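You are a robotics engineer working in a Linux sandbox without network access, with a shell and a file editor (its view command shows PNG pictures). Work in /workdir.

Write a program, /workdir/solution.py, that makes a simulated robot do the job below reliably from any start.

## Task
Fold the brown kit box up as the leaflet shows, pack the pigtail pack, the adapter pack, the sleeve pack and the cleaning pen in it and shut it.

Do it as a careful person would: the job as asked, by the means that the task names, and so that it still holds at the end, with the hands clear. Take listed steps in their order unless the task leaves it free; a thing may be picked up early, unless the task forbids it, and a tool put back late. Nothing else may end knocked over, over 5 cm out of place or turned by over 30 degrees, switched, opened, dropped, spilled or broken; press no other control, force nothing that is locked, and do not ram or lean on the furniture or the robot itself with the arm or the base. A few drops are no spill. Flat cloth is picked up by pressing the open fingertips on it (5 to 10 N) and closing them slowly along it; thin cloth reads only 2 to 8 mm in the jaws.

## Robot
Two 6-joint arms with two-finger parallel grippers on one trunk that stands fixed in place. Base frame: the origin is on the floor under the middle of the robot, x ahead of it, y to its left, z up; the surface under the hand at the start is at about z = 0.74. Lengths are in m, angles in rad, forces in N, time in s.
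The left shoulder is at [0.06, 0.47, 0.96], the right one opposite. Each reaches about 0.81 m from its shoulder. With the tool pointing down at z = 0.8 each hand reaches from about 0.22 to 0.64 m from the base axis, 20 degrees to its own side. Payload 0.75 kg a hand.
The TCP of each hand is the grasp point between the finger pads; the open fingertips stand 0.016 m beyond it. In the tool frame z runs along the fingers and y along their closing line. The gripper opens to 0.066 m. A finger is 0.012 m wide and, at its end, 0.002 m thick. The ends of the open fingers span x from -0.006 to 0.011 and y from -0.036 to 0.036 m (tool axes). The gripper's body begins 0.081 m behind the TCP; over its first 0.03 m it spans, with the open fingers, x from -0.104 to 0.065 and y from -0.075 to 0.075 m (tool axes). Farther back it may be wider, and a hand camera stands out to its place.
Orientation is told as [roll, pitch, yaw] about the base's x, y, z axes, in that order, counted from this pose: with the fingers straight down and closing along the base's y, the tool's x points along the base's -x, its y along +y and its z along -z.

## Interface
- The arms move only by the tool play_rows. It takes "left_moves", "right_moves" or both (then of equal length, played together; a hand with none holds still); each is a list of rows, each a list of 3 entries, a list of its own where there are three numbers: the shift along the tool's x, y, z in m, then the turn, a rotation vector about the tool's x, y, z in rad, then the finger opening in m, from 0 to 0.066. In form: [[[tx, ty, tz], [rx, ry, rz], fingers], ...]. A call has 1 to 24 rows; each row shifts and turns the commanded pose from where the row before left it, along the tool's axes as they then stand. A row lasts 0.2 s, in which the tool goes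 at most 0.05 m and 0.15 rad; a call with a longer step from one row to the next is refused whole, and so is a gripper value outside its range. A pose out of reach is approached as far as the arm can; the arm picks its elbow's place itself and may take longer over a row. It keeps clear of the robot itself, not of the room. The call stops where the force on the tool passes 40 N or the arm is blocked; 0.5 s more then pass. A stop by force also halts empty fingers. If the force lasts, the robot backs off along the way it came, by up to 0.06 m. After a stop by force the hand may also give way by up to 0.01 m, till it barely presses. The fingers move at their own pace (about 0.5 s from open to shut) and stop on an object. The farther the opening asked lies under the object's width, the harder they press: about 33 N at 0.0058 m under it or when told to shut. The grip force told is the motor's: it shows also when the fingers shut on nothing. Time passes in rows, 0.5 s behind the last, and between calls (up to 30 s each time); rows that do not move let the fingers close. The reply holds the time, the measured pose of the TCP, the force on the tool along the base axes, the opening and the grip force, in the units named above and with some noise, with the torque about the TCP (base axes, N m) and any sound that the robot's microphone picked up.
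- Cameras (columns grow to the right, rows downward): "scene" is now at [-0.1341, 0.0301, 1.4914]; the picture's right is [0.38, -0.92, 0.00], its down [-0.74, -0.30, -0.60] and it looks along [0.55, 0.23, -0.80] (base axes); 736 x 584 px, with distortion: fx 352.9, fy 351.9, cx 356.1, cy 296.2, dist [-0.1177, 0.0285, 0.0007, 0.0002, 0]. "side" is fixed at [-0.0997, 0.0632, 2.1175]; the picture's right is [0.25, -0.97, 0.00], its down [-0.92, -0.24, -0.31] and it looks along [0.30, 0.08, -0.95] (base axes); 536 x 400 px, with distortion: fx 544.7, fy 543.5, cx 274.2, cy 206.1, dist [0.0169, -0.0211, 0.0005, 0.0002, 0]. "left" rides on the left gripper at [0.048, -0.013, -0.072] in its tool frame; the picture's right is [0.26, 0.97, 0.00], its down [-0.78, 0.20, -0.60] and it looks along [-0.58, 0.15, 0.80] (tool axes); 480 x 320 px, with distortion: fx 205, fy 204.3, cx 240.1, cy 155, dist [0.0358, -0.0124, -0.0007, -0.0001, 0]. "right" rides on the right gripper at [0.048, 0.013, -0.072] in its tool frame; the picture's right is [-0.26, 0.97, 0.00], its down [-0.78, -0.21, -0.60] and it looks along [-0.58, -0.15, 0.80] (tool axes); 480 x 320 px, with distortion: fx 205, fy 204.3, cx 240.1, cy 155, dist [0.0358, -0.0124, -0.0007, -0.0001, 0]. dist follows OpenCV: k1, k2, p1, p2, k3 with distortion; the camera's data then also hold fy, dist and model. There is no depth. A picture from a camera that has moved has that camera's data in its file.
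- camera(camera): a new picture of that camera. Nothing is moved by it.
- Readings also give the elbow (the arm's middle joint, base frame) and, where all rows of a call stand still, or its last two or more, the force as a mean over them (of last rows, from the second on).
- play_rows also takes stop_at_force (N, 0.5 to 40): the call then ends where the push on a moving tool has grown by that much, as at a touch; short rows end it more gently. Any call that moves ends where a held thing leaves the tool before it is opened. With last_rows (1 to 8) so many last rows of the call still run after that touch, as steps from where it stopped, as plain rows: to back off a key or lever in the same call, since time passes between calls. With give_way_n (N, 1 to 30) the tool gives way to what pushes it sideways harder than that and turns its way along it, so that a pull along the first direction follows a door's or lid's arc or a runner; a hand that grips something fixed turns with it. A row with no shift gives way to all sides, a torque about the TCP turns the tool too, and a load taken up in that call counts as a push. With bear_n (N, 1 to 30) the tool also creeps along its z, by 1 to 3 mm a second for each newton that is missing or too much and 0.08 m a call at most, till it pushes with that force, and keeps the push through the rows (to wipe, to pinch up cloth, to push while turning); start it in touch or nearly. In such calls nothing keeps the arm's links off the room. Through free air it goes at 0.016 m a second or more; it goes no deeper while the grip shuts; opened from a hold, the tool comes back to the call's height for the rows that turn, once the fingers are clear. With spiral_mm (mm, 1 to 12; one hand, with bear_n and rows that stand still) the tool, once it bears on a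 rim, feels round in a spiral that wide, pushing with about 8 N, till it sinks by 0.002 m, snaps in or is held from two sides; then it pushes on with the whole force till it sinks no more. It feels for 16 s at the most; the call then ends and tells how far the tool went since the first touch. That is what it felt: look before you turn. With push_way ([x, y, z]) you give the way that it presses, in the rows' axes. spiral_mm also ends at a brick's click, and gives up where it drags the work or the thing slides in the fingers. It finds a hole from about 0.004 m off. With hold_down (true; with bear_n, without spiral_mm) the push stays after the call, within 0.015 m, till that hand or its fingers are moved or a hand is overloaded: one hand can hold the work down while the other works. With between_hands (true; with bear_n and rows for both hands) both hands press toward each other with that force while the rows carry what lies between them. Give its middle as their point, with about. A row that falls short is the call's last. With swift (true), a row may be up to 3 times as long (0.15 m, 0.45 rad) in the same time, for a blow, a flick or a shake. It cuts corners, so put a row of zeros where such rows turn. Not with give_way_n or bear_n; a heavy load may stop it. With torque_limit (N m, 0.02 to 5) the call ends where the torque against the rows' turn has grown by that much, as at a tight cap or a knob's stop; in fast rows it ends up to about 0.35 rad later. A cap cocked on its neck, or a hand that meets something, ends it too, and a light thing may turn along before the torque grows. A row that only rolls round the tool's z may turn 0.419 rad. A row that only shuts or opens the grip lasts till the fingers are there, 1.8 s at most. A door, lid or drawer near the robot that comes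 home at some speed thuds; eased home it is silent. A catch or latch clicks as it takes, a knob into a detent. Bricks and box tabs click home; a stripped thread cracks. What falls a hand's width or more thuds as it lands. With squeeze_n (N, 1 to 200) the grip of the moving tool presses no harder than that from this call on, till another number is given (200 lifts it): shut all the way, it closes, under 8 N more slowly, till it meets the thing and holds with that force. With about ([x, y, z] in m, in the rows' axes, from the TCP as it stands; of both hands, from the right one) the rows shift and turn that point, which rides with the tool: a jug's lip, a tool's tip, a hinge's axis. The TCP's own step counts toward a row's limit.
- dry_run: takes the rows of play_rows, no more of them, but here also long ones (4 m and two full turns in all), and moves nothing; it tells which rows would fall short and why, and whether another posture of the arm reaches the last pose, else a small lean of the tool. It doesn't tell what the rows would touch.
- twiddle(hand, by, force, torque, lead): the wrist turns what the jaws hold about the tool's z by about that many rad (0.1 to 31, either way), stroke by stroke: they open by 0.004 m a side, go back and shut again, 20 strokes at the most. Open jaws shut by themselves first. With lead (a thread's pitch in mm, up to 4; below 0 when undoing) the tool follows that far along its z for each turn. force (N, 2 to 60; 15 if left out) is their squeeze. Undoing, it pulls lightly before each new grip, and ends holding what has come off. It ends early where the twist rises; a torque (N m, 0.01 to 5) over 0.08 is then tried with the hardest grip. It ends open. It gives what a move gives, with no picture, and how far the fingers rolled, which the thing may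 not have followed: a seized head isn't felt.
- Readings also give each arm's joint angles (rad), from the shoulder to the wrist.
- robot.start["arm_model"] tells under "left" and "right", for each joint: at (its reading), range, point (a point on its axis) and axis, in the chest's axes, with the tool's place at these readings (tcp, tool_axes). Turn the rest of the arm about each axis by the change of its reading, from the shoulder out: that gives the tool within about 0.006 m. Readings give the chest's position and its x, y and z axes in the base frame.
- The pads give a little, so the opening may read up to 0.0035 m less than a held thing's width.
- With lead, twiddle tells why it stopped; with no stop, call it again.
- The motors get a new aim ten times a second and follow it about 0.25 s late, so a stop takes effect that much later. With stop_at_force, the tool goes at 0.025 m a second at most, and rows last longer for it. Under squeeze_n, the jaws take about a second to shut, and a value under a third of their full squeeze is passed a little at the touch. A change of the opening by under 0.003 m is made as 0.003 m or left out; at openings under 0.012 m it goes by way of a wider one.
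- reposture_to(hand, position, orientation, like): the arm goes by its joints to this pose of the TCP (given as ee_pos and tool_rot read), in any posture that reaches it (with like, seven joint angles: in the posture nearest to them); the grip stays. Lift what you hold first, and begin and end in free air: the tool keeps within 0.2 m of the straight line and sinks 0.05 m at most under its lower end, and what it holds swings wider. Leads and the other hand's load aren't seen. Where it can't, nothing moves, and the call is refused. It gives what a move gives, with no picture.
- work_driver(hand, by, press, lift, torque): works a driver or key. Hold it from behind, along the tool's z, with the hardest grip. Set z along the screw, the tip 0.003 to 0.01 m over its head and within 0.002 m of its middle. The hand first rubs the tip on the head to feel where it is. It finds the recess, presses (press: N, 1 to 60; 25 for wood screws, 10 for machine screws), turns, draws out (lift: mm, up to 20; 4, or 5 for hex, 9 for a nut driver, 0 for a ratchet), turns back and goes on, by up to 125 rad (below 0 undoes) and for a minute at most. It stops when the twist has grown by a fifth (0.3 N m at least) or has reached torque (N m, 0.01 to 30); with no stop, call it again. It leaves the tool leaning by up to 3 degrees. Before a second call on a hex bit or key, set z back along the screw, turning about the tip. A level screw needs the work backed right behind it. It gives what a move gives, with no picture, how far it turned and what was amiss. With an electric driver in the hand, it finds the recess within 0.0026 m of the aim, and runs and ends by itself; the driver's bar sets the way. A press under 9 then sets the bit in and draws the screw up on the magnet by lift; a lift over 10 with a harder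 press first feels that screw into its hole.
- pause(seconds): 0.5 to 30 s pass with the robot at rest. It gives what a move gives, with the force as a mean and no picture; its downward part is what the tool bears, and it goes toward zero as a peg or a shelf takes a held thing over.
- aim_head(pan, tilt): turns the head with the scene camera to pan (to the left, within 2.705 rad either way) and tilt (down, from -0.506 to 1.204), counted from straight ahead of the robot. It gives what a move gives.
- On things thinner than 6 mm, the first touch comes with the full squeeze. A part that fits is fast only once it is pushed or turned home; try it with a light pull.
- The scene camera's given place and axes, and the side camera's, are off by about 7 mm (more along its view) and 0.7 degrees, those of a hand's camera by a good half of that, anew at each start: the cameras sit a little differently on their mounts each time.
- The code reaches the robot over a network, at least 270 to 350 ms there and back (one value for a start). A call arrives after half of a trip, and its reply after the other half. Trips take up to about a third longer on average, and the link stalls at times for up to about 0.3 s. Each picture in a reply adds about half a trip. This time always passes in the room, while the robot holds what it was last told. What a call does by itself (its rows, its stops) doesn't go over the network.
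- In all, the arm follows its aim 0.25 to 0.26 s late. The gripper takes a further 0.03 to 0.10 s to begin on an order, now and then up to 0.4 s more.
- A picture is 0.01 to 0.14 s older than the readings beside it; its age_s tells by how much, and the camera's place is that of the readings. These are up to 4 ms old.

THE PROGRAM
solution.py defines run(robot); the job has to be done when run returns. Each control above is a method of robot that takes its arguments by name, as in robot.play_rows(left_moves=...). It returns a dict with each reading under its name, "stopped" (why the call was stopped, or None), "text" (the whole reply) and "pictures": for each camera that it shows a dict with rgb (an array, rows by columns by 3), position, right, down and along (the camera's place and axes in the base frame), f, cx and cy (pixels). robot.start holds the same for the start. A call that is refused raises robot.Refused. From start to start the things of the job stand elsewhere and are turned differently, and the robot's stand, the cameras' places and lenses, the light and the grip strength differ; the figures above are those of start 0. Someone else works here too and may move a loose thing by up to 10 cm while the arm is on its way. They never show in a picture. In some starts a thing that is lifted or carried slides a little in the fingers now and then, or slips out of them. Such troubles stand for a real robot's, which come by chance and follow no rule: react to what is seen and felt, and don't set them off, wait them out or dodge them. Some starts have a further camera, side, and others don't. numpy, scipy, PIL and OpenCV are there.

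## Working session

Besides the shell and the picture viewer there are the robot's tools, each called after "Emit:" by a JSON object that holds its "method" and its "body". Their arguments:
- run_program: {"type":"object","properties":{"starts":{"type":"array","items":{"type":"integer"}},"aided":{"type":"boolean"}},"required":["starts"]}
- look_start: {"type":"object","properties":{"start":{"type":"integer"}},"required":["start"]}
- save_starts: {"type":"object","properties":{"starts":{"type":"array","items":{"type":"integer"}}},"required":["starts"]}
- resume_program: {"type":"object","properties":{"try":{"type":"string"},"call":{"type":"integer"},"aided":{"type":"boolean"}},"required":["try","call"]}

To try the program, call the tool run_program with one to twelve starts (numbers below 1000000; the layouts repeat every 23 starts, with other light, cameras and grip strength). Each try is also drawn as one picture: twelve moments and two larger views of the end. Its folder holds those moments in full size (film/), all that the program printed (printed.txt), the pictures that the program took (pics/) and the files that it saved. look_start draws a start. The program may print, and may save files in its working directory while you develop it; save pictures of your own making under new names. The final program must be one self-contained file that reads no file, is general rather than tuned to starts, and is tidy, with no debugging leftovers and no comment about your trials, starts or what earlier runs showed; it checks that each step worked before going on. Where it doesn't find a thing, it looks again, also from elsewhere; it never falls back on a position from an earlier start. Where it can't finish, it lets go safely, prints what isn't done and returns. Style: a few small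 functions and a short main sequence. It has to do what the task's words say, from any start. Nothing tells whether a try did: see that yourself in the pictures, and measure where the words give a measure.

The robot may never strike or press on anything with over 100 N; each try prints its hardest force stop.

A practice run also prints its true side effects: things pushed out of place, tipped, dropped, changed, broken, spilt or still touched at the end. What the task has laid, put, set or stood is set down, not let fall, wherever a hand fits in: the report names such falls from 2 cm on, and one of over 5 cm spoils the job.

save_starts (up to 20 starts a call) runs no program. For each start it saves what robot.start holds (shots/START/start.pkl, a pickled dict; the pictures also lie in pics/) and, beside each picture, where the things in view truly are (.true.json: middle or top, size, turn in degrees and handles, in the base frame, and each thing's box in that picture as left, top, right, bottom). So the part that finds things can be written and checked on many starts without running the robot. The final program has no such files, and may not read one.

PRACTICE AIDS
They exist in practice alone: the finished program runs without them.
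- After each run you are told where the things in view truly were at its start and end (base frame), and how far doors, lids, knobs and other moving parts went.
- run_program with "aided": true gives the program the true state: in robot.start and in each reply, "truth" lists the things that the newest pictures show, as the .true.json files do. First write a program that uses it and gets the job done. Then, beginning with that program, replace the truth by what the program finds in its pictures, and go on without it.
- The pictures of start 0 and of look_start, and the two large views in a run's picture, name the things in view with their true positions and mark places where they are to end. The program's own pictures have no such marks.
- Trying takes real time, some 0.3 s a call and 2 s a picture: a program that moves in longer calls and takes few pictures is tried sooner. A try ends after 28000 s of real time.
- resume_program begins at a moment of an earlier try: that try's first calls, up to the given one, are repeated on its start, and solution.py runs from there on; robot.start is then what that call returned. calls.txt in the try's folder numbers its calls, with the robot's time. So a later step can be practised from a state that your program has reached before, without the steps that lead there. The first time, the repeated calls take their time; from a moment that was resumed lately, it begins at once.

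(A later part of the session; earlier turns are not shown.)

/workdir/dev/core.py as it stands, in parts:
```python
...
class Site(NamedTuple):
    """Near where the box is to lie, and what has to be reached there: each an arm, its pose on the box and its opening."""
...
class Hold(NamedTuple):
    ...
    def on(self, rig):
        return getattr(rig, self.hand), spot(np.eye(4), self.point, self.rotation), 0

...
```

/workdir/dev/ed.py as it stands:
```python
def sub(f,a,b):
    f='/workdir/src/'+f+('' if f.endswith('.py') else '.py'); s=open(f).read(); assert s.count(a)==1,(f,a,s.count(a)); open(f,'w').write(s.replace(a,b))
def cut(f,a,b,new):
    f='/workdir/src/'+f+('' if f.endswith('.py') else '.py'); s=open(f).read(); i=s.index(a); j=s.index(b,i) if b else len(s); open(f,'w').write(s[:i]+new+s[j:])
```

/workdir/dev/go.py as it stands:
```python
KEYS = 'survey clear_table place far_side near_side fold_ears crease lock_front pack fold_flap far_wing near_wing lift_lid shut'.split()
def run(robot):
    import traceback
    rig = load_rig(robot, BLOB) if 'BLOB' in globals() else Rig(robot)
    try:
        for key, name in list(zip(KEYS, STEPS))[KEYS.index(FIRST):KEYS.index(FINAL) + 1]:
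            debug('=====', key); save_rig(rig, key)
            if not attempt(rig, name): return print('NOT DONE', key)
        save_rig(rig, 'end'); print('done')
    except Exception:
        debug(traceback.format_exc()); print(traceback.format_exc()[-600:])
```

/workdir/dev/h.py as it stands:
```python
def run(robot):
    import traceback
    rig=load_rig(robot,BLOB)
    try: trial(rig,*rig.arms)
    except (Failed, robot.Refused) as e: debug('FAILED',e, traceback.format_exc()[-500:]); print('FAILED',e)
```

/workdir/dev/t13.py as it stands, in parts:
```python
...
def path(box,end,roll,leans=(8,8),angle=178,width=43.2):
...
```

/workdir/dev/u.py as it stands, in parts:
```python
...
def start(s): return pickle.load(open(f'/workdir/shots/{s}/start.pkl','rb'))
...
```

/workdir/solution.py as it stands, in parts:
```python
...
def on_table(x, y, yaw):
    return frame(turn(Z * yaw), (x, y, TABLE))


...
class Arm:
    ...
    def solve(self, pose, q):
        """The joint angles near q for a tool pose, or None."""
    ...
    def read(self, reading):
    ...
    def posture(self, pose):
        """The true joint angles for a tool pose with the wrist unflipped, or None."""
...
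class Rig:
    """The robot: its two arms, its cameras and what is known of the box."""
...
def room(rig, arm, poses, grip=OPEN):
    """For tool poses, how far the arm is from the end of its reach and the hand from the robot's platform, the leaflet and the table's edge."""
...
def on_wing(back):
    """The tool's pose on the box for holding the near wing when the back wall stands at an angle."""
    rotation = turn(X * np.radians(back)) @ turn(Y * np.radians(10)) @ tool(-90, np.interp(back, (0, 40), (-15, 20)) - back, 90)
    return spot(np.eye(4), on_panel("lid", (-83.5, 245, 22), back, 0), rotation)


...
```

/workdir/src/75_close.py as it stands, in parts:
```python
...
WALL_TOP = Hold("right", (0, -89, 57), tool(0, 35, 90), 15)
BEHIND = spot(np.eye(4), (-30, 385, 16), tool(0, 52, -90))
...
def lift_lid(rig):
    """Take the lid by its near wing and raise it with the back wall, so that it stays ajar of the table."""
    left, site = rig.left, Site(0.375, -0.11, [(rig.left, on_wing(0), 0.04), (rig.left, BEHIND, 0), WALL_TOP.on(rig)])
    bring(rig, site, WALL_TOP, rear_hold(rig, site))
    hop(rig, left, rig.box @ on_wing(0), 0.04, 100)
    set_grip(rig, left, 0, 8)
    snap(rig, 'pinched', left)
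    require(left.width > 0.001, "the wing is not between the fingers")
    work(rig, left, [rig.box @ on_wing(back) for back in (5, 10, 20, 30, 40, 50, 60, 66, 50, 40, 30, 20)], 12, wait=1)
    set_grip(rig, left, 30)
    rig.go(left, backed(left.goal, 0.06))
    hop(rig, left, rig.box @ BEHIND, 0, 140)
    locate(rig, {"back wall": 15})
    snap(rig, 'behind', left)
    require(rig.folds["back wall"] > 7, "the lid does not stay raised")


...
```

```bash
cd /workdir; cat src/70_pack.py src/50_survey.py; cat dev/fake.py
```

```text
# ---------------------------------------------------------------- packing

SLOTS = {"pigtail pack": (-36, -30), "adapter pack": (-38, 51), "sleeve pack": (44, -32), "cleaning pen": (8, 28)}


def sight_items(rig, names, arm=None):
    """How well each of some items fits beside the box in a new picture, and its pose."""
    view = rig.look(arm)
    return Plan(view, clutter(rig, view)).find(names)


def loose(rig):
    return [name for name in ITEMS if name not in rig.packed]


def find_items(rig):
    """Look for the loose items with the head, and from several places with a hand for those that the head doesn't see."""
    for arm in rig.arms:
        aside(rig, arm)
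    found = sight_items(rig, loose(rig))
    hidden = [name for name, (score, _) in found.items() if score < 0.3]
    for x, y, spin in ((0.27, -0.15, 180), (0.27, -0.28, 150), (0.27, 0, -170), (0.4, -0.15, 180), (0.4, -0.3, 150)):
        if any(found[name][0] < 0.45 for name in hidden):
            rig.go(rig.right, frame(tool(spin, 15, spin + 180), (x, y, 0.96)), wait=1)
            closer = sight_items(rig, loose(rig), rig.right)
            found.update({name: closer[name] for name in hidden if closer[name][0] > found[name][0]})
    rig.items = {name: pose for name, (score, pose) in found.items() if score > 0.15}
    debug('items', {n[:3]: p.round(3) for n, p in rig.items.items()})


def off_walls(rig, pose):
    """How far the edges of fingers that reach into the tray are from its front wall and its back ears."""
    tip, *edges = place(np.linalg.solve(rig.box, pose), [(0, 0, TIP), (-0.023, 0, -0.033), (0.023, 0, -0.033)])
    return 0.078 - max(abs(y) for _, y, _ in edges) if np.abs(tip).max() < 0.09 else 1


def plan_carry(rig, name, targets):
    """The best way to take an item to one of some poses: the arm, the opening, the grasp on the item and the pose at the end."""
    item, ways = on_table(*rig.items[name]), []
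    for arm, target, spin, lean, tilt, along, gap in product(rig.arms, targets, (0, 180), (20, -20, 0, 27, -27), (0, 9, -9), (0, 0.015, -0.015), (0.02, 0.01)):
        grip = min(ITEMS[name][1] / 1000 + gap, OPEN)
        grasp = tip_at((along, 0, 0.006), tool(spin, lean))
        tilted = hinge(X, Z * 0.006, np.radians(tilt)) @ grasp
        fingers = place(item, [(along + x, s * (grip / 2 + 0.01), 0) for s in (-1, 1) for x in (-0.008, 0.008)])
        margin = min(room(rig, arm, np.array([item @ tilted, target @ grasp]), grip).min(), off_items(rig, fingers, name).min() + 0.006,
                     off_walls(rig, target @ grasp))
        if margin > 0:
            cost = abs(between(item, target)[2]) / 1000 - min(margin, 0.01) + abs(tilt) / 3000 + abs(along) / 5 + abs(lean) / 30000 - gap / 5 + 0.002 * (arm is rig.left)
            ways.append((cost, arm, grip, tilted, target @ grasp))
    for _, arm, grip, grasp, end in sorted(ways, key=lambda way: way[0]):
        if all(map(arm.at_ease, (raised(backed(item @ grasp, 0.075), 110), item @ grasp, raised(end, 85), end))):
            return arm, grip, grasp, end
    return None


def holds(arm, name):
    return -0.006 < arm.width - ITEMS[name][1] / 1000 < 0.004


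def pick(rig, name, targets):
    """Grip an item after a close look; gives the arm and the pose in which it sets the item on a target, or None."""
    for _ in range(3):
        way, before = plan_carry(rig, name, targets), rig.items[name]
        if way is None:
            return None
        arm, grip, grasp, end = way
        aside(rig, other(rig, arm))
        hop(rig, arm, backed(on_table(*before) @ grasp, 0.075), grip, 110)
        score, rig.items[name] = sight_items(rig, loose(rig), arm)[name]
        if score < 0.15:
            return None
        moved = between(on_table(*before), on_table(*rig.items[name]))
        rig.items[name][2] = before[2] + (moved[2] + np.pi / 2) % np.pi - np.pi / 2
        if np.linalg.norm(moved[3:]) < 0.015 and abs(rig.items[name][2] - before[2]) < 0.25:
            start = on_table(*rig.items[name]) @ grasp
            if rig.move({arm: [backed(start, 0.03), start]}, 0.015, wait=1):
                snap(rig, 'at item', arm, on_table(*rig.items[name]))
                set_grip(rig, arm, 0, 12)
                snap(rig, 'gripped', arm, on_table(*rig.items[name]))
                if holds(arm, name):
                    return arm, end
            return release(rig, arm, grip)


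def carry(rig, name, targets):
    """Pick an item up and set it down at one of some poses, or back if the box is moved meanwhile. Tells whether it is in the tray."""
    picked = pick(rig, name, targets)
    if picked is None:
        return False
    (arm, end), start = picked, picked[0].goal
    over = rig.move({arm: [raised(start, 85), raised(end, 85)]}, 0.025)
    if holds(arm, name):
        way = [raised(end, 25), end] if over and locate(rig) < 0.012 else [raised(start, 85), raised(start, 25), start]
        rig.move({arm: way}, 0.012, wait=1)
    snap(rig, 'put', arm)
    inside = np.abs(between(rig.box, arm.pose)[3:5]).max() < 0.085
    release(rig, arm, ITEMS[name][1] / 1000 + 0.008)
    return inside


def slots(rig, name):
    return [rig.box @ frame(turn(Z * yaw), np.r_[SLOTS[name], 3] / 1000) for yaw in (np.pi / 2, -np.pi / 2)]


def draw_nearer(rig, name):
    """Press on an item that no grasp reaches and draw it a little toward where the hands reach well."""
    top = np.r_[rig.items[name][:2], TABLE + ITEMS[name][2] / 1000 + 0.002]
    ends = [top + 0.05 * heading(bearing) for bearing in range(0, 360, 15)]
    end = min(ends, key=lambda end: np.linalg.norm(end[:2] - (0.38, -0.13)) - min(off_items(rig, end, name), 0.04) / 2)
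    arm = rig.right if reaching(rig, rig.right, (top, end)) is not None else rig.left
    rotation = reaching(rig, arm, (top, end))
    if rotation is None:
        raise Failed(f"the {name} is out of reach")
    aside(rig, other(rig, arm))
    hop(rig, arm, tip_at(top + 0.015 * Z, rotation), 0)
    press(rig, arm, tip_at(top, rotation), 7)
    lead = 7 * (0.4 * unit(end - top) - Z)
    rig.move({arm: [Mark(tip_at(top, rotation), lead), Mark(tip_at(end, rotation), lead)]}, 0.008, wait=1)
    snap(rig, 'drawn', arm)
    aside(rig, arm)


def move_item(rig, name, targets):
    """Bring an item to one of some poses, or else nearer. Tells whether it is in the tray."""
    if plan_carry(rig, name, targets) is None:
        return draw_nearer(rig, name)
    return carry(rig, name, targets)


def outline(name, poses):
    """Points round an item that lies at each x, y and yaw."""
    half = np.add(ITEMS[name][:2], (40 * (name == "cleaning pen"), 0)) / 2000
    rim = np.array([(x * half[0], y * half[1], 0) for x, y in product((-1, 0, 1), repeat=2)])
    return np.array([place(on_table(*pose), rim) for pose in np.reshape(poses, (-1, 3))])


def off_strip(box, points, half, end):
    """How far points are from a strip along the box that ends at some y."""
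    x, y, _ = np.moveaxis(place(np.linalg.inv(box), points), -1, 0)
    return np.maximum(np.abs(x) - half, end - y)


def off_work(stations, points):
    """How far points are from the blank where it is folded, and from the hands that work on its front at the last of those places."""
    strips = [(box, half, end) for box in stations for half, end in ((0.165, -0.17), (0.105, -0.22))]
    strips += [(stations[-1], 0.105, -0.26), (stations[-1] @ frame(position=-0.015 * X), 0.035, -0.3)]
    return np.min([off_strip(box, points, half, end) for box, half, end in strips], 0)


def free_spots(rig, name, stations):
    """Some poses on the table for an item that are out of the way."""
    poses = np.array(list(product(np.arange(0.26, 0.63, 0.015), np.arange(-0.3, 0.1, 0.015), np.arange(4) * np.pi / 4)))
    points = outline(name, poses)
    margin = np.min([off_work(stations, points) - 0.005, off_work([rig.box], points) + 0.045, off_items(rig, points, name) - 0.02,
                     off_leaflet(rig, points) - 0.03, off_edge(rig, points) - 0.015], 0).min(1)
    cost = np.linalg.norm(poses[:, :2] - (0.38, -0.13), axis=1) / 20 - np.minimum(margin, 0.012)
    return [on_table(*poses[k]) @ frame(turn(Z * half)) for k in np.argsort(cost)[:4] if margin[k] > -0.005 for half in (0, np.pi)]


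def clear_table(rig):
    """Move the items that lie where the blank is to be folded."""
    stations = [station(rig, site, True) for site in (side_site(rig, "far"), side_site(rig, "near"), front_site(rig))]
    find_items(rig)
    for _ in range(8):
        blocking = sorted((off_work(stations, outline(name, pose)).min(), name) for name, pose in rig.items.items())
        moves = [(name, spots) for gap, name in blocking if gap < 0 and (spots := free_spots(rig, name, stations))]
        debug('blocking', [(round(g, 3), n) for g, n in blocking if g < 0], [(n, s[0][:2, 3]) for n, s in moves])
        if not moves:
            break
        move_item(rig, *moves[0])
        find_items(rig)
    aside(rig, rig.right)


def pack_one(rig):
    """Slide the tray to where the right hand reaches into it, and put the nearest item in."""
    site = Site(0.34, 0.07, [(rig.right, spot(np.eye(4), (0, 51, 9), tool(90, 20, 90)), OPEN)])
    locate(rig)
    if off_site(rig, site) > 0.02:
        aside(rig, rig.right)
        bring(rig, site, rear_hold(rig, site))
        rig.items = {}
    if not rig.items:
        find_items(rig)
    require(rig.items, "not found: " + ", ".join(loose(rig)))
    name = max(rig.items, key=lambda name: rig.items[name][1])
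    if move_item(rig, name, slots(rig, name)):
        rig.packed.add(name)
        del rig.items[name]
    else:
        rig.items = {}


def pack(rig):
    """Put the items in, and look that none is left on the table."""
    rig.items = {}
    for _ in range(14):
        if loose(rig):
            pack_one(rig)
    aside(rig, rig.right)
    things(rig)
    if not loose(rig):
        rig.packed -= {name for name, (score, _) in sight_items(rig, ITEMS).items() if score > 0.3}
    require(not loose(rig), "not packed: " + ", ".join(loose(rig)))


# ---------------------------------------------------------------- survey

def parked(arm):
    side = 1 if arm.name == "left" else -1
    return frame(tool(-30 * side), (0.26, 0.36 * side, 1.08))


def park(rig):
    for arm in rig.arms:
        arm.grip = OPEN
    rig.move({arm: [parked(arm)] for arm in rig.arms})


def survey_poses(arm, box):
    """Tool poses from which a hand sees much of the blank."""
    x = np.clip(box[0, 3], 0.33, 0.38)
    if arm.name == "left":
        y = np.clip(box[1, 3], 0.1, 0.22)
        spots = [(-0.06, 0.1, 0.93, 0, 10, 180), (-0.07, -0.04, 0.87, 0, 0, 0), (0, 0.04, 0.85, -80, 0, 0),
                 (0.01, -0.02, 0.85, -100, 15, 180), (0, -0.03, 0.88, 20, 25, -90), (0.02, -0.06, 0.86, 75, 20, -60)]
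    else:
        y = np.clip(box[1, 3], 0.0, 0.14)
        spots = [(-0.06, -0.12, 0.93, 20, 10, 120), (-0.07, -0.09, 0.87, 0, 15, 70), (0, -0.2, 0.86, 80, 5, 90),
                 (0, -0.14, 0.83, 100, 25, 70), (0.01, -0.1, 0.87, 40, 25, 110), (0.01, -0.08, 0.86, -60, 30, 65)]
    return [frame(tool(*spot[3:]), (x + spot[0], y + spot[1], spot[2])) for spot in spots]


def find_blank(rig):
    """Look for the blank, the leaflet and the table's edges, if need be with the head turned elsewhere."""
    for pan, tilt in ((0.1, 0.95), (0.35, 0.85), (-0.15, 1.05)):
        rig.note(rig.robot.aim_head(pan=pan, tilt=tilt))
        with suppress(Failed):
            locate(rig, turns=range(-70, 71, 2))
            view = rig.look()
            rig.leaflet = find_leaflet(view)
            rig.edges = find_edges(rig, view)
            return view
    raise Failed("the blank or the leaflet was not found")


def survey(rig):
    """Find the blank and calibrate both arms on it; it has to lie still meanwhile."""
    park(rig)
    for _ in range(3):
        head, views = find_blank(rig), []
        for arm in rig.arms:
            for pose in survey_poses(arm, rig.box):
                rig.go(arm, pose, wait=1)
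                views.append(rig.look(arm))
                arm.learn()
            rig.go(arm, frame(tool(), parked(arm)[:3, 3] * (1, 0.7, 0.95)), parked(arm))
        keep("survey", (head, views, rig.box, rig.arms))
        if locate(rig) < 0.003 and calibrate(rig, head, views):
            return find_blank(rig)
    raise Failed("the arms could not be calibrated")
#!/usr/bin/env python3
"""fake.py layouts...: plan the whole job without a robot; tells the closest approach to joint limits, the other hand, the platform and the leaflet"""
import sys,os,json,time,numpy as np
sys.path.insert(0,'/workdir/dev'); import u
os.makedirs('/tmp/fake',exist_ok=True); os.chdir('/tmp/fake')
G={'__name__':'s'}; exec(compile(open('/workdir/solution.py').read(),'solution.py','exec'),G)
V='-v' in sys.argv; rows=[0]; seen={}
def balls(arm,q,g):
    pose,axes,pts=arm.chain(q+arm.offset); h=g*500; s=1 if arm.name=='right' else -1
    B=[(0,k*(h+y),z,r) for k in(-1,1) for y,z,r in((2,14,3),(6,-2,7),(10,-18,11),(15,-36,16),(18,-58,20))]
    B+=[(x,y,-97,17) for y in(-60,-30,0,30,60) for x in(-12,12)]+[(-83,y,z,20) for y in(-5,5) for z in(-98,-108)]+[(-50,0,-110,15),(53,13*s,-78,14),(35,13*s,-95,10)]+[(0,0,z,34) for z in(-130,-165,-200)]
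    B=np.array(B)/1000; P=G['place'](pose,B[:,:3]); w=G['place'](pose,(0,0,-.2))
    F=np.array([w+(pts[2]-w)*t for t in np.linspace(0,1,8)])
    return np.vstack([P,F]),np.r_[B[:,3],[.035]*8]
def where():
    f=sys._getframe(2); o=[]
    while f.f_code.co_name not in('run','<module>'): o.append(f.f_code.co_name+(':%d'%f.f_lineno if V else '')); f=f.f_back
    return '<'.join(n for n in o if n.split(':')[0] not in('go','work'))
def move(self,paths,step=0.035,wait=0,**o):
    plans={a:a.plan(m,step) for a,m in paths.items()}; n=max(map(len,plans.values())); worst=gap=plat=leaf=sing=9
    for k in range(n):
        for arm,plan in plans.items():
            arm.sq=o.get("squeeze_n",getattr(arm,"sq",200)); q,p,g=plan[min(k,len(plan)-1)]
            arm.row(q,p,g); c=arm.solve(arm.command,q)
            worst=min(worst,-1 if c is None else (np.ptp(arm.limits,axis=1)/2-np.abs(c-arm.limits.mean(1))).min())
            sing=min(sing,9 if c is None else abs(c[4]))
            arm.q=arm.aim; arm.grip_force=5; arm.width=.056 if arm.grip==0 and getattr(arm,"sq",200)<10 else arm.grip
        if k%2 and k<n-1: continue
        (A,ra),(B,rb)=S=[balls(a,a.aim,a.width) for a in self.arms]
        gap=min(gap,(np.linalg.norm(A[:,None]-B,axis=2)-ra[:,None]-rb).min())
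        for P,r in S:
            plat=min(plat,(np.hypot(np.maximum(P[:,0]-.16,0),np.maximum(P[:,2]-.83,0))-r).min())
            if self.leaflet is not None: leaf=min(leaf,(np.maximum(G['off_leaflet'](self,P)*.866,P[:,2]-1.0)-r).min())
    for tag,v,lim in(('LIMIT',worst,.005),('GAP',gap,float(os.environ.get('GAP',.008))),('PLATFORM',plat,.003),('LEAFLET',leaf,.003),('WRIST',sing,.3)):
        if v<lim: k=(tag,'+'.join(a.name[0] for a in plans),where()); seen[k]=min(seen.get(k,9),round(v,3))
    rows[0]+=n+wait+4; self.reply=dict(stopped=None,time_s=0,text=''); self.heard='click'
    return True
G['Rig'].move=move; G['Arm'].grip_force=5
for n in ('save_rig','snap','things','check'): G[n]=lambda *a,**k:None
G['locate']=lambda rig,*g,**k:(g and rig.folds.update(g[-1] if 'wall top' in g[0] else g[0])) or 0
G['holds']=G['require']=G['ear_shows']=lambda *a:True
G['Rig'].look=lambda *a:None
G['debug']=lambda *a:print(*a) if a[0] in('FAILED',) or V or a[0]=='station' and a[-1]<.004 else None
lay=json.load(open('/workdir/dev/lay.json')); leaf=json.load(open('/workdir/dev/leaf.json'))
G['sight_items']=lambda rig,names,arm=None:{n:(1,p.copy()) for n,p in world.items() if n not in rig.packed}
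carry,press=G['carry'],G['press']
def carry2(rig,name,targets):
    way=G['plan_carry'](rig,name,targets); ok=carry(rig,name,targets); p=way[3]@np.linalg.inv(way[2]); world[name]=np.r_[p[:2,3],G['yaw_of'](p)]; told.append(name[:3]+way[0].name[0].upper()); return ok
G['carry']=carry2
draw=G['draw_nearer']
def draw2(rig,name):
    G['snap']=lambda rig,tag,arm,*a:tag=='drawn' and world[name].__setitem__(slice(0,2),G['place'](arm.goal,(0,0,.017))[:2]); draw(rig,name); G['snap']=lambda *a:None; told.append('draw-'+name[:3])
G['draw_nearer']=draw2
for s in [a for a in sys.argv[1:] if a.isdigit()]:
    class Robot:
        start=u.start(int(s)); Refused=KeyError
        def __getattr__(s,n): return lambda **k:{}
    rig=G['Rig'](Robot()); L=lay[s]; b=L['brown kit box']; rig.box=G['on_table'](b[0],b[1],np.radians(b[2])); rig.leaflet=G['on_table'](*leaf[s]); rig.edges=np.array(json.load(open('/workdir/dev/edge.json'))[s])
    world={n:np.array([p[0],p[1],np.radians(p[2])]) for n,p in L.items() if 'box' not in n}; rows[0]=0; seen={}; told=[]; t=time.time()
    G['park'](rig); seen={}
    try:
        for name,step in list(G['STEPS'].items())[1:]: step(rig)
    except G['Failed'] as e: print('FAILED',name,e)
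    print('layout',s,'about %d s'%(rows[0]*.2),*told,'(%.0f s)'%(time.time()-t))
    for k,v in seen.items(): print('   ',v,*k)
```

```bash
cd /workdir; ./mk.py; time python3 dev/fake.py -v 4 | grep -v "pressed\|lag\|^items" | uniq | cut -c1-220; wc /tmp/before.txt; head -30 /tmp/before.txt | cut -c1-200
```

```text
station 0.345 0.195 [0.28  0.115] 30.0 0.079
station 0.399 0.195 [0.394 0.035] 30.0 0.011
station 0.36 0.19 [0.37 0.05] 30.0 0.007
blocking [(np.float64(-0.075), 'adapter pack'), (np.float64(-0.073), 'cleaning pen'), (np.float64(-0.014), 'sleeve pack')] [('adapter pack', array([ 0.53 , -0.255])), ('cleaning pen', array([ 0.515, -0.24 ])), ('sleeve p
blocking [(np.float64(-0.073), 'cleaning pen'), (np.float64(-0.014), 'sleeve pack')] [('cleaning pen', array([0.62, 0.06])), ('sleeve pack', array([ 0.605, -0.165]))]
blocking [(np.float64(-0.057), 'cleaning pen'), (np.float64(-0.014), 'sleeve pack')] [('cleaning pen', array([0.62, 0.06])), ('sleeve pack', array([ 0.605, -0.165]))]
blocking [(np.float64(-0.079), 'cleaning pen'), (np.float64(-0.014), 'sleeve pack')] [('cleaning pen', array([0.62, 0.06])), ('sleeve pack', array([ 0.605, -0.165]))]
blocking [(np.float64(-0.014), 'sleeve pack')] [('sleeve pack', array([ 0.605, -0.165]))]
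blocking [] []
station 0.345 0.195 [0.28  0.115] 30.0 0.079
station 0.345 0.195 [0.27  0.175] 32.0 0.03
station 0.345 0.195 [0.28  0.115] 30.0 0.079
station 0.345 0.195 [0.27  0.175] 32.0 0.03
station 0.345 0.195 [0.28  0.115] 30.0 0.079
station 0.345 0.195 [0.27  0.175] 32.0 0.03
station 0.399 0.195 [0.394 0.035] 30.0 0.011
station 0.399 0.195 [0.394 0.045] 32.0 0.01
station 0.399 0.195 [0.394 0.035] 30.0 0.011
station 0.399 0.195 [0.394 0.045] 32.0 0.01
station 0.36 0.195 [0.335 0.085] 32.0 0.015
station 0.36 0.195 [0.335 0.075] 30.0 0.005
station 0.36 0.195 [0.335 0.085] 32.0 0.015
station 0.36 0.195 [0.335 0.075] 30.0 0.005
station 0.36 0.195 [0.335 0.085] 32.0 0.015
station 0.36 0.195 [0.305 0.105] 32.0 0.045
station 0.36 0.195 [0.29  0.105] 30.0 0.052
station 0.36 0.195 [0.305 0.105] 32.0 0.045
station 0.36 0.195 [0.29  0.105] 30.0 0.052
station 0.36 0.195 [0.305 0.105] 32.0 0.045
station 0.36 0.195 [0.42  0.025] 32.0 0.01
station 0.36 0.195 [0.42  0.015] 30.0 0.01
station 0.36 0.195 [0.42  0.025] 32.0 0.01
station 0.36 0.195 [0.42  0.015] 30.0 0.01
station 0.36 0.195 [0.42  0.025] 32.0 0.01
station 0.36 0.195 [0.305 0.105] 32.0 0.039
station 0.36 0.195 [0.29  0.105] 30.0 0.047
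station 0.36 0.195 [0.305 0.105] 32.0 0.039
station 0.36 0.195 [0.29  0.105] 30.0 0.047
station 0.36 0.195 [0.305 0.105] 32.0 0.039
station 0.36 0.19 [0.375 0.05 ] 32.0 0.01
   squeezed -2 0.010000000000000002 5
station 0.34 0.07 [0.33 0.06] 32.0 0.008
station 0.34 0.07 [0.325 0.06 ] 25.0 0.013
station 0.34 0.07 [0.33 0.06] 32.0 0.008
station 0.36 -0.11 [ 0.46 -0.13] 20.0 0.006
station 0.36 -0.11 [ 0.415 -0.08 ] 20.0 0.051
station 0.388 -0.11 [ 0.463 -0.13 ] 20.0 0.006
station 0.375 -0.11 [ 0.445 -0.11 ] 20.0 0.012
FAILED raise the lid the left hand does not reach [ 0.319 -0.002  0.9  ]
layout 4 about 884 s adaR draw-cle draw-cle cleL sleR pigL draw-cle draw-cle draw-cle draw-cle cleR sleR adaR (17 s)
    0.184 WRIST l slide:1151<bring:1172<lift_inner_wall:1363<crease_wall_top:1391
    0.201 WRIST l slide:1156<bring:1172<lift_inner_wall:1363<crease_wall_top:1391
    0.175 WRIST l brace:1135<lift:1216<lift_inner_wall:1364<crease_wall_top:1391
    0.18 WRIST l brace:1136<lift:1216<lift_inner_wall:1364<crease_wall_top:1391
    0.149 WRIST l let_go:1051<crease_wall_top:1392
    0.174 WRIST l crease_wall_top:1393
    0.18 WRIST l press:1117<crease_wall_top:1394
    0.23 WRIST l press:1119<crease_wall_top:1394
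    0.18 WRIST l let_go:1051<hop:1056<hold:1127<bring:1165<lock_front:1485
    0.26 WRIST l hop:1057<hold:1127<bring:1165<lock_front:1485
    0.18 WRIST l hop:1059<hold:1127<bring:1165<lock_front:1485
    0.149 WRIST l press:1117<hold:1129<bring:1165<lock_front:1485
    0.19 WRIST l press:1119<hold:1129<bring:1165<lock_front:1485
    0.182 WRIST l brace:1135<lift:1216<raise_front:1421<lock_front:1486
    0.187 WRIST l brace:1136<lift:1216<raise_front:1421<lock_front:1486
    0.149 WRIST l let_go:1051<hop:1056<pinch_side:1435<lock_front:1488
    0.26 WRIST l hop:1057<pinch_side:1435<lock_front:1488
    0.163 WRIST l hop:1059<hold:1127<bring:1165<pack_one:1679<pack:1697
    0.161 WRIST l press:1117<hold:1129<bring:1165<pack_one:1679<pack:1697
    0.147 WRIST l press:1119<hold:1129<bring:1165<pack_one:1679<pack:1697
    0.148 WRIST l slide:1151<bring:1172<pack_one:1679<pack:1697
    0.157 WRIST l slide:1156<bring:1172<pack_one:1679<pack:1697
    0.164 WRIST l let_go:1051<aside:1077<find_items:1517<pack_one:1682<pack:1697
    0.132 WRIST l aside:1079<find_items:1517<pack_one:1682<pack:1697
    0.22 WRIST r draw_nearer:1616<draw2:52<move_item:1624<pack_one:1685<pack:1697
    0.184 WRIST r let_go:1051<aside:1077<draw_nearer:1618<draw2:52<move_item:1624<pack_one:1685<pack:1697
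    0.249 WRIST r aside:1079<draw_nearer:1618<draw2:52<move_item:1624<pack_one:1685<pack:1697
    0.249 WRIST l hop:1058<hold:1127<bring:1165<fold_flap:1724
    0.129 WRIST l hop:1059<hold:1127<bring:1165<fold_flap:1724
    0.169 WRIST l press:1117<hold:1129<bring:1165<fold_flap:1724
    0.153 WRIST l press:1119<hold:1129<bring:1165<fold_flap:1724
    0.129 WRIST l+r slide:1151<bring:1169<fold_flap:1724
    0.261 WRIST l push_over:1240<pushed:1254<fold:1262<fold_flap:1727
    0.298 WRIST l push_over:1247<pushed:1254<fold:1262<fold_flap:1727
    0.002 LIMIT r press:1119<hold:1129<bring:1165<fold_wing:1733
    0.001 LIMIT r slide:1151<bring:1172<fold_wing:1733
 1846 14076 88690 /tmp/before.txt
station 0.345 0.195 [0.345 0.195] 0.0 0.047
items {'pig': array([ 0.481, -0.012, -0.209]), 'ada': array([ 0.443, -0.103,  2.059]), 'sle': array([ 0.244, -0.035, -0.227]), 'cle': array([ 0.29 , -0.108,  0.052])}
blocking [(np.float64(-0.056), 'pigtail pack'), (np.float64(-0.042), 'sleeve pack'), (np.float64(-0.014), 'cleaning pen'), (np.float64(-0.003), 'adapter pack')] [('pigtail pack', array([ 0.395, -0.165
items {'pig': array([ 0.365, -0.165,  0.   ]), 'ada': array([ 0.443, -0.103,  2.059]), 'sle': array([ 0.244, -0.035, -0.227]), 'cle': array([ 0.29 , -0.108,  0.052])}
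blocking [(np.float64(-0.042), 'sleeve pack'), (np.float64(-0.014), 'cleaning pen'), (np.float64(-0.003), 'adapter pack')] [('sleeve pack', array([ 0.53, -0.12])), ('cleaning pen', array([ 0.53 , -0.1
items {'pig': array([ 0.365, -0.165,  0.   ]), 'ada': array([ 0.443, -0.103,  2.059]), 'sle': array([ 0.53 , -0.12 , -1.571]), 'cle': array([ 0.29 , -0.108,  0.052])}
blocking [(np.float64(-0.014), 'cleaning pen'), (np.float64(-0.003), 'adapter pack')] [('cleaning pen', array([ 0.275, -0.135])), ('adapter pack', array([ 0.455, -0.135]))]
items {'pig': array([ 0.365, -0.165,  0.   ]), 'ada': array([ 0.443, -0.103,  2.059]), 'sle': array([ 0.53 , -0.12 , -1.571]), 'cle': array([ 0.275, -0.135,  1.571])}
blocking [(np.float64(-0.003), 'adapter pack')] [('adapter pack', array([ 0.455, -0.135]))]
items {'pig': array([ 0.365, -0.165,  0.   ]), 'ada': array([ 0.455, -0.135,  1.571]), 'sle': array([ 0.53 , -0.12 , -1.571]), 'cle': array([ 0.275, -0.135,  1.571])}
blocking [] []
   pressed right 16 10.0 [1.2 0.9 0.3]
station 0.345 0.195 [0.345 0.195] 0.0 0.047
   pressed left 14 9.0 [-0.4 -0.4 -0.1]
   lag right 0
   lag left 0
station 0.345 0.195 [0.345 0.195] 0.0 0.047
station 0.345 0.195 [0.345 0.195] 0.0 0.047
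   pressed right 20 12.0 [1.2 0.9 0.3]
station 0.345 0.195 [0.345 0.195] 0.0 0.047
station 0.345 0.195 [0.345 0.195] 0.0 0.047
station 0.399 0.195 [0.404 0.195] 0.0 0.011
station 0.399 0.195 [0.404 0.195] 0.0 0.011
station 0.399 0.195 [0.404 0.195] 0.0 0.011
   lag right 0
station 0.399 0.195 [0.404 0.195] 0.0 0.011
station 0.399 0.195 [0.404 0.195] 0.0 0.011
   pressed right 16 10.0 [1.2 0.9 0.3]
station 0.36 0.195 [0.36  0.195] 0.0 0.007
station 0.36 0.195 [0.36  0.195] 0.0 0.007
real	0m17.849s
user	0m17.622s
sys	0m0.175s
```

```bash
cd /workdir; cat > dev/t21.py <<'E'
import sys,json,numpy as np
sys.path.insert(0,'/workdir/dev'); import u
G={'__name__':'s'}; exec(compile(open('/workdir/solution.py').read(),'solution.py','exec'),G); globals().update({k:v for k,v in G.items() if k!='__name__'})
class Robot: start=u.start(4)
rig=Rig(Robot()); np.set_printoptions(precision=2,suppress=True)
print(rig.left.limits.T)
for box in (on_table(.375,-.11,0),on_table(.445,-.11,np.radians(20)),on_table(.43,-.09,np.radians(15))):
    q=rig.left.posture(box@on_wing(0))
    for b in (0,10,20,30,40,50,60,66):
        p=box@on_wing(b); q2=rig.left.solve(p,q); 
        print(b,p[:3,3],q2,room(rig,rig.left,p[None],.04) if rig.leaflet is not None else '')
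        if q2 is not None: q=q2
    print()
E
python3 dev/t21.py
```

```text
[[-3.05 -1.82  0.03 -3.05 -1.83 -3.05]
 [ 3.05  1.22  3.11  3.05  2.2   3.05]]
0 [0.29 0.14 0.78] [ 0.81  0.49  1.95  0.49  0.69 -1.12] 
10 [0.29 0.13 0.8 ] [ 0.87  0.47  1.82  0.26  0.89 -0.83] 
20 [0.29 0.12 0.83] [ 0.93  0.51  1.65  0.12  1.12 -0.64] 
30 [0.29 0.1  0.85] [ 0.99  0.59  1.43  0.03  1.37 -0.52] 
40 [0.29 0.08 0.87] [ 1.04  0.72  1.16 -0.03  1.65 -0.44] 
50 [0.29 0.06 0.89] [ 1.07  0.77  1.   -0.03  1.74 -0.39] 
60 [0.29 0.03 0.9 ] [ 1.09  0.86  0.79 -0.04  1.86 -0.35] 
66 [0.29 0.02 0.91] [ 1.11  0.94  0.62 -0.04  1.94 -0.32] 

0 [0.28 0.1  0.78] [ 0.92  0.5   1.93  0.46  0.56 -0.65] 
10 [0.29 0.09 0.8 ] [ 0.95  0.51  1.75  0.26  0.83 -0.41] 
20 [0.29 0.08 0.83] [ 0.97  0.57  1.53  0.17  1.12 -0.27] 
30 [0.3  0.06 0.85] [ 1.    0.69  1.25  0.12  1.43 -0.18] 
40 [0.3  0.04 0.87] [ 1.02  0.88  0.86  0.09  1.78 -0.12] 
50 [0.31 0.02 0.89] [ 1.03  1.    0.56  0.09  1.94 -0.06] 
60 [ 0.32 -0.    0.9 ] None 
66 [ 0.32 -0.02  0.91] None 

0 [0.29 0.13 0.78] [ 0.85  0.46  2.01  0.51  0.57 -0.85] 
10 [0.29 0.12 0.8 ] [ 0.89  0.46  1.85  0.27  0.82 -0.56] 
20 [0.29 0.11 0.83] [ 0.93  0.51  1.65  0.16  1.09 -0.4 ] 
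30 [0.3  0.09 0.85] [ 0.97  0.61  1.4   0.09  1.37 -0.3 ] 
40 [0.3  0.07 0.87] [ 1.    0.76  1.08  0.05  1.68 -0.23] 
50 [0.31 0.05 0.89] [ 1.02  0.83  0.89  0.05  1.79 -0.18] 
60 [0.31 0.03 0.9 ] [ 1.03  0.96  0.6   0.04  1.95 -0.13] 
66 [0.32 0.01 0.91] None 
```

```bash
cd /workdir/dev; python3 - <<'E'
from ed import *
sub('75_close.py','''Site(0.375, -0.11, [(rig.left, on_wing(0), 0.04), (rig.left, BEHIND, 0), WALL_TOP.on(rig)])''','''Site(0.375, -0.11, [(rig.left, on_wing(0), 0.04), (rig.left, on_wing(66), 0.04), (rig.left, BEHIND, 0), WALL_TOP.on(rig)])''')
E
cd ..; ./mk.py; (python3 dev/fake.py -v 4 | grep -v "pressed\|lag\|^items" | uniq | cut -c1-220 | sed -n '42,200p' | grep -v "WRIST.*\(lock_front\|crease_wall\|pack\)") & python3 dev/fake.py -v 0 | grep -v "pressed\|lag\|^items" | uniq | cut -c1-220 > /tmp/l0.txt; wait; cat /tmp/l0.txt
```

```text
station 0.34 0.07 [0.33 0.06] 32.0 0.008
station 0.34 0.07 [0.325 0.06 ] 25.0 0.013
station 0.34 0.07 [0.33 0.06] 32.0 0.008
station 0.36 -0.11 [ 0.46 -0.13] 20.0 0.006
station 0.36 -0.11 [ 0.415 -0.08 ] 20.0 0.051
station 0.388 -0.11 [ 0.463 -0.13 ] 20.0 0.006
station 0.375 -0.11 [ 0.43 -0.07] 20.0 -0.003
layout 4 about 969 s adaR draw-cle draw-cle cleL sleR pigL draw-cle draw-cle draw-cle draw-cle cleR sleR adaR (20 s)
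    0.249 WRIST l hop:1058<hold:1127<bring:1165<fold_flap:1724
    0.129 WRIST l hop:1059<hold:1127<bring:1165<fold_flap:1724
    0.169 WRIST l press:1117<hold:1129<bring:1165<fold_flap:1724
    0.153 WRIST l press:1119<hold:1129<bring:1165<fold_flap:1724
    0.129 WRIST l+r slide:1151<bring:1169<fold_flap:1724
    0.261 WRIST l push_over:1240<pushed:1254<fold:1262<fold_flap:1727
    0.298 WRIST l push_over:1247<pushed:1254<fold:1262<fold_flap:1727
    0.002 LIMIT r press:1119<hold:1129<bring:1165<fold_wing:1733
    0.001 LIMIT r slide:1151<bring:1172<fold_wing:1733
    0.231 WRIST l swing_lid:1791<shut:1848
    0.273 WRIST l swing_lid:1796<shut:1848
    0.299 WRIST l swing_lid:1803<shut:1848
    0.234 WRIST l tuck:1834<shut:1849
station 0.345 0.195 [0.345 0.195] 0.0 0.047
station 0.399 0.195 [0.404 0.195] 0.0 0.011
station 0.36 0.19 [0.36 0.19] 0.0 0.009
blocking [(np.float64(-0.044), 'pigtail pack'), (np.float64(-0.027), 'sleeve pack'), (np.float64(-0.014), 'cleaning pen'), (np.float64(-0.003), 'adapter pack')] [('pigtail pack', array([ 0.365, -0.18 ])), ('sleeve pack',
blocking [(np.float64(-0.027), 'sleeve pack'), (np.float64(-0.014), 'cleaning pen'), (np.float64(-0.003), 'adapter pack')] [('sleeve pack', array([ 0.47 , -0.195])), ('cleaning pen', array([ 0.275, -0.15 ])), ('adapter p
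blocking [(np.float64(-0.014), 'cleaning pen'), (np.float64(-0.003), 'adapter pack')] [('cleaning pen', array([ 0.275, -0.15 ])), ('adapter pack', array([ 0.47, -0.12]))]
blocking [(np.float64(-0.003), 'adapter pack')] [('adapter pack', array([ 0.47, -0.12]))]
blocking [] []
station 0.345 0.195 [0.345 0.195] 0.0 0.047
station 0.399 0.195 [0.404 0.195] 0.0 0.011
station 0.36 0.195 [0.36  0.195] 0.0 0.007
station 0.36 0.195 [0.36  0.195] 0.0 0.029
station 0.36 0.195 [0.36  0.195] 0.0 0.007
station 0.36 0.195 [0.36  0.195] 0.0 0.055
station 0.36 0.19 [0.36 0.19] 0.0 0.009
   squeezed -2 0.010000000000000002 5
station 0.34 0.07 [0.34 0.06] 0.0 0.013
station 0.36 -0.11 [ 0.365 -0.11 ] -5.0 0.009
station 0.36 -0.11 [ 0.36 -0.11] -5.0 0.03
station 0.388 -0.11 [ 0.388 -0.11 ] -5.0 0.016
station 0.375 -0.11 [ 0.375 -0.1  ] 0.0 0.01
layout 0 about 856 s pigR sleR cleR adaR adaR cleR pigR sleR (18 s)
    0.271 WRIST r+l slide:1151<bring:1169<place_blank:1289
    0.283 WRIST r+l slide:1156<bring:1169<place_blank:1289
    0.292 WRIST r let_go:1051<hop:1056<hold:1127<bring:1165<raise_side:1294
```

```bash
cd /workdir; (python3 dev/fake.py -v 0 1 2 3 5 6 7 8 9 10 11 > /tmp/a1.txt &  python3 dev/fake.py -v 12 13 14 15 16 17 18 19 20 21 22 > /tmp/a2.txt; wait); cat /tmp/a1.txt /tmp/a2.txt > /tmp/after.txt
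cat > dev/t22.py <<'E'
import sys,re
def load(f):
    out={};st=[];cur=None
    for l in open(f):
        if l.startswith('station'):
            m=re.match(r'station (\S+) (\S+) \[\s*(\S+)\s+(\S+)\s*\] (\S+) (\S+)',l); x0,y0,x,y,a,mg=map(float,m.groups())
            s='%s/%s:%+.0f,%+.0f,%.0f'%(m[1][2:],m[2][-3:],1000*(x-x0),1000*(y-y0),a)
            if (abs(x-x0)>.012 or abs(y-y0)>.012 or abs(a)>2) and s not in st: st.append(s)
        elif l.startswith('FAILED'): st.append(l.strip())
        elif l.startswith('layout'): cur=l.split()[1]; out[cur]=[l.strip(),st,[]]; st=[]
        elif re.match(r'    \S+ [A-Z]+ ',l): out[cur][2].append(l.split())
    return out
for f in sys.argv[1:]:
    print('==',f)
    for k,(h,st,w) in sorted(load(f).items(),key=lambda kv:int(kv[0])):
        print(h[7:-6],'|',*st)
        for tag in('LIMIT','GAP','PLATFORM','LEAFLET','WRIST'):
            ws=[x for x in w if x[1]==tag and (tag!='WRIST' or float(x[0])<.2)]
            if ws: b=min(ws,key=lambda x:float(x[0])); print('      ',len(ws),*b[:3],re.sub(r':\d+','',b[3]))
E
python3 dev/t22.py /tmp/before.txt /tmp/after.txt | cut -c1-250
```

```text
== /tmp/before.txt
0 about 815 s pigR sleR cleR adaR sleR adaR cleR pigR  |
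1 about 745 s sleR adaR cleR sleR pigR  |
       4 0.128 WRIST r press<hold<bring<place_blank
2 about 752 s sleR cleR sleR adaR pigR  |
3 about 727 s cleR sleR adaR pigR |
5 about 728 s cleR pigR adaR sleR |
6 about 800 s adaR sleR draw-pig pigR cleR sleL adaR  |
7 about 742 s cleR sleR pigR cleR adaR  |
8 about 751 s adaR adaR cleR pigR sleR  |
9 about 746 s adaR draw-cle cleR pigR sleR |
10 about 786 s cleR draw-ada draw-ada adaR pigR cleR sleR  |
11 about 742 s cleR adaR cleR pigR sleR  |
       4 0.158 WRIST r press<hold<bring<place_blank
12 about 751 s pigR pigR adaR cleR sleR  |
13 about 790 s draw-pig draw-pig pigR cleR pigR sleR adaR cleR  |
14 about 726 s pigR sleR adaR cleR |
15 about 790 s cleR sleR draw-pig pigR cleR adaR sleR  |
16 about 750 s draw-cle cleR pigR adaR sleR |
17 about 783 s adaR cleR cleR adaR sleR pigR  |
18 about 772 s adaR sleR sleR pigR cleR adaR  |
19 about 730 s adaR cleR pigR sleR |
20 about 784 s adaR cleR sleR adaR cleR pigR  | 36/195:-15,+30,0
21 about 761 s pigR adaR cleR sleR | 399/195:+0,-10,5
22 about 809 s draw-pig pigR adaR sleR adaR pigR sleR cleR  |
== /tmp/after.txt
0 about 856 s pigR sleR cleR adaR adaR cleR pigR sleR  | 36/.11:+5,+0,-5 36/.11:+0,+0,-5 388/.11:+0,+0,-5
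1 about 775 s sleR adaR cleR sleR pigR  | 36/.11:+5,+0,-5 36/.11:+0,+0,-5 388/.11:+0,+0,-5
       4 0.128 WRIST r press<hold<bring<place_blank
2 about 783 s sleR cleR sleR adaR pigR | 36/.11:+5,+0,-5 36/.11:+0,+0,-5 388/.11:+0,+0,-5
3 about 758 s cleR sleR adaR pigR | 36/.11:+5,+0,-5 36/.11:+0,+0,-5 388/.11:+0,+0,-5
5 about 759 s cleR pigR adaR sleR | 36/.11:+5,+0,-5 36/.11:+0,+0,-5 388/.11:+0,+0,-5
6 about 829 s adaR sleR draw-pig pigR cleR sleL adaR  | 36/.11:+5,+0,-5 36/.11:+0,+0,-5 388/.11:+0,+0,-5
7 about 773 s cleR sleR pigR cleR adaR | 36/.11:+5,+0,-5 36/.11:+0,+0,-5 388/.11:+0,+0,-5
8 about 783 s adaR adaR cleR pigR sleR  | 36/.11:+5,+0,-5 36/.11:+0,+0,-5 388/.11:+0,+0,-5
9 about 777 s adaR draw-cle cleR pigR sleR | 36/.11:+5,+0,-5 36/.11:+0,+0,-5 388/.11:+0,+0,-5
10 about 817 s cleR draw-ada draw-ada adaR pigR cleR sleR  | 36/.11:+5,+0,-5 36/.11:+0,+0,-5 388/.11:+0,+0,-5
11 about 773 s cleR adaR cleR pigR sleR  | 36/.11:+5,+0,-5 36/.11:+0,+0,-5 388/.11:+0,+0,-5
       4 0.158 WRIST r press<hold<bring<place_blank
12 about 795 s pigR pigR adaR cleR sleR  | 399/195:-20,-20,5 36/195:-20,+0,0 36/.11:+5,+0,-5 36/.11:-10,+0,-5 388/.11:+0,+0,-5
13 about 804 s draw-pig draw-pig pigR cleR pigR sleR adaR cleR  | 36/.11:+5,+0,-5 36/.11:+20,+0,-2
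14 about 757 s pigR sleR adaR cleR | 36/.11:+5,+0,-5 36/.11:+0,+0,-5 388/.11:+0,+0,-5
15 about 822 s cleR sleR draw-pig pigR sleR adaR cleR  | 36/.11:+5,+0,-5 36/.11:+0,+0,-5 388/.11:+0,+0,-5
16 about 782 s draw-cle cleR pigR adaR sleR | 399/195:+5,-10,5 36/.11:+5,+0,-5 36/.11:+0,+0,-5 388/.11:+0,+0,-5
17 about 785 s cleR adaR cleR sleR pigR | 36/.11:+5,+0,-5 36/.11:+0,+0,-5 388/.11:+0,+0,-5
18 about 801 s adaR sleR sleR pigR cleR adaR  | 36/.11:+5,+0,-5 36/.11:+0,+0,-5 388/.11:+0,+0,-5
19 about 761 s adaR cleR pigR sleR | 36/.11:+5,+0,-5 36/.11:+0,+0,-5 388/.11:+0,+0,-5
20 about 818 s adaR cleR sleR cleR adaR pigR  | 399/195:+0,-70,5 36/195:-25,+0,0 36/.11:+5,+0,-5 36/.11:-15,+10,-5 388/.11:+0,+0,-5
21 about 793 s pigR adaR cleR sleR | 399/195:+5,-20,10 399/195:+0,-10,5 36/195:+0,+0,5 36/.11:+5,+0,-5 36/.11:+0,+0,-5 388/.11:+0,+0,-5
22 about 838 s draw-pig pigR sleR adaR pigR sleR adaR cleR  | 399/195:+5,-10,5 36/.11:+5,+0,-5 36/.11:+0,+0,-5 388/.11:+0,+0,-5
       1 0.002 LEAFLET l push_over<pushed<fold<fold_wing
```

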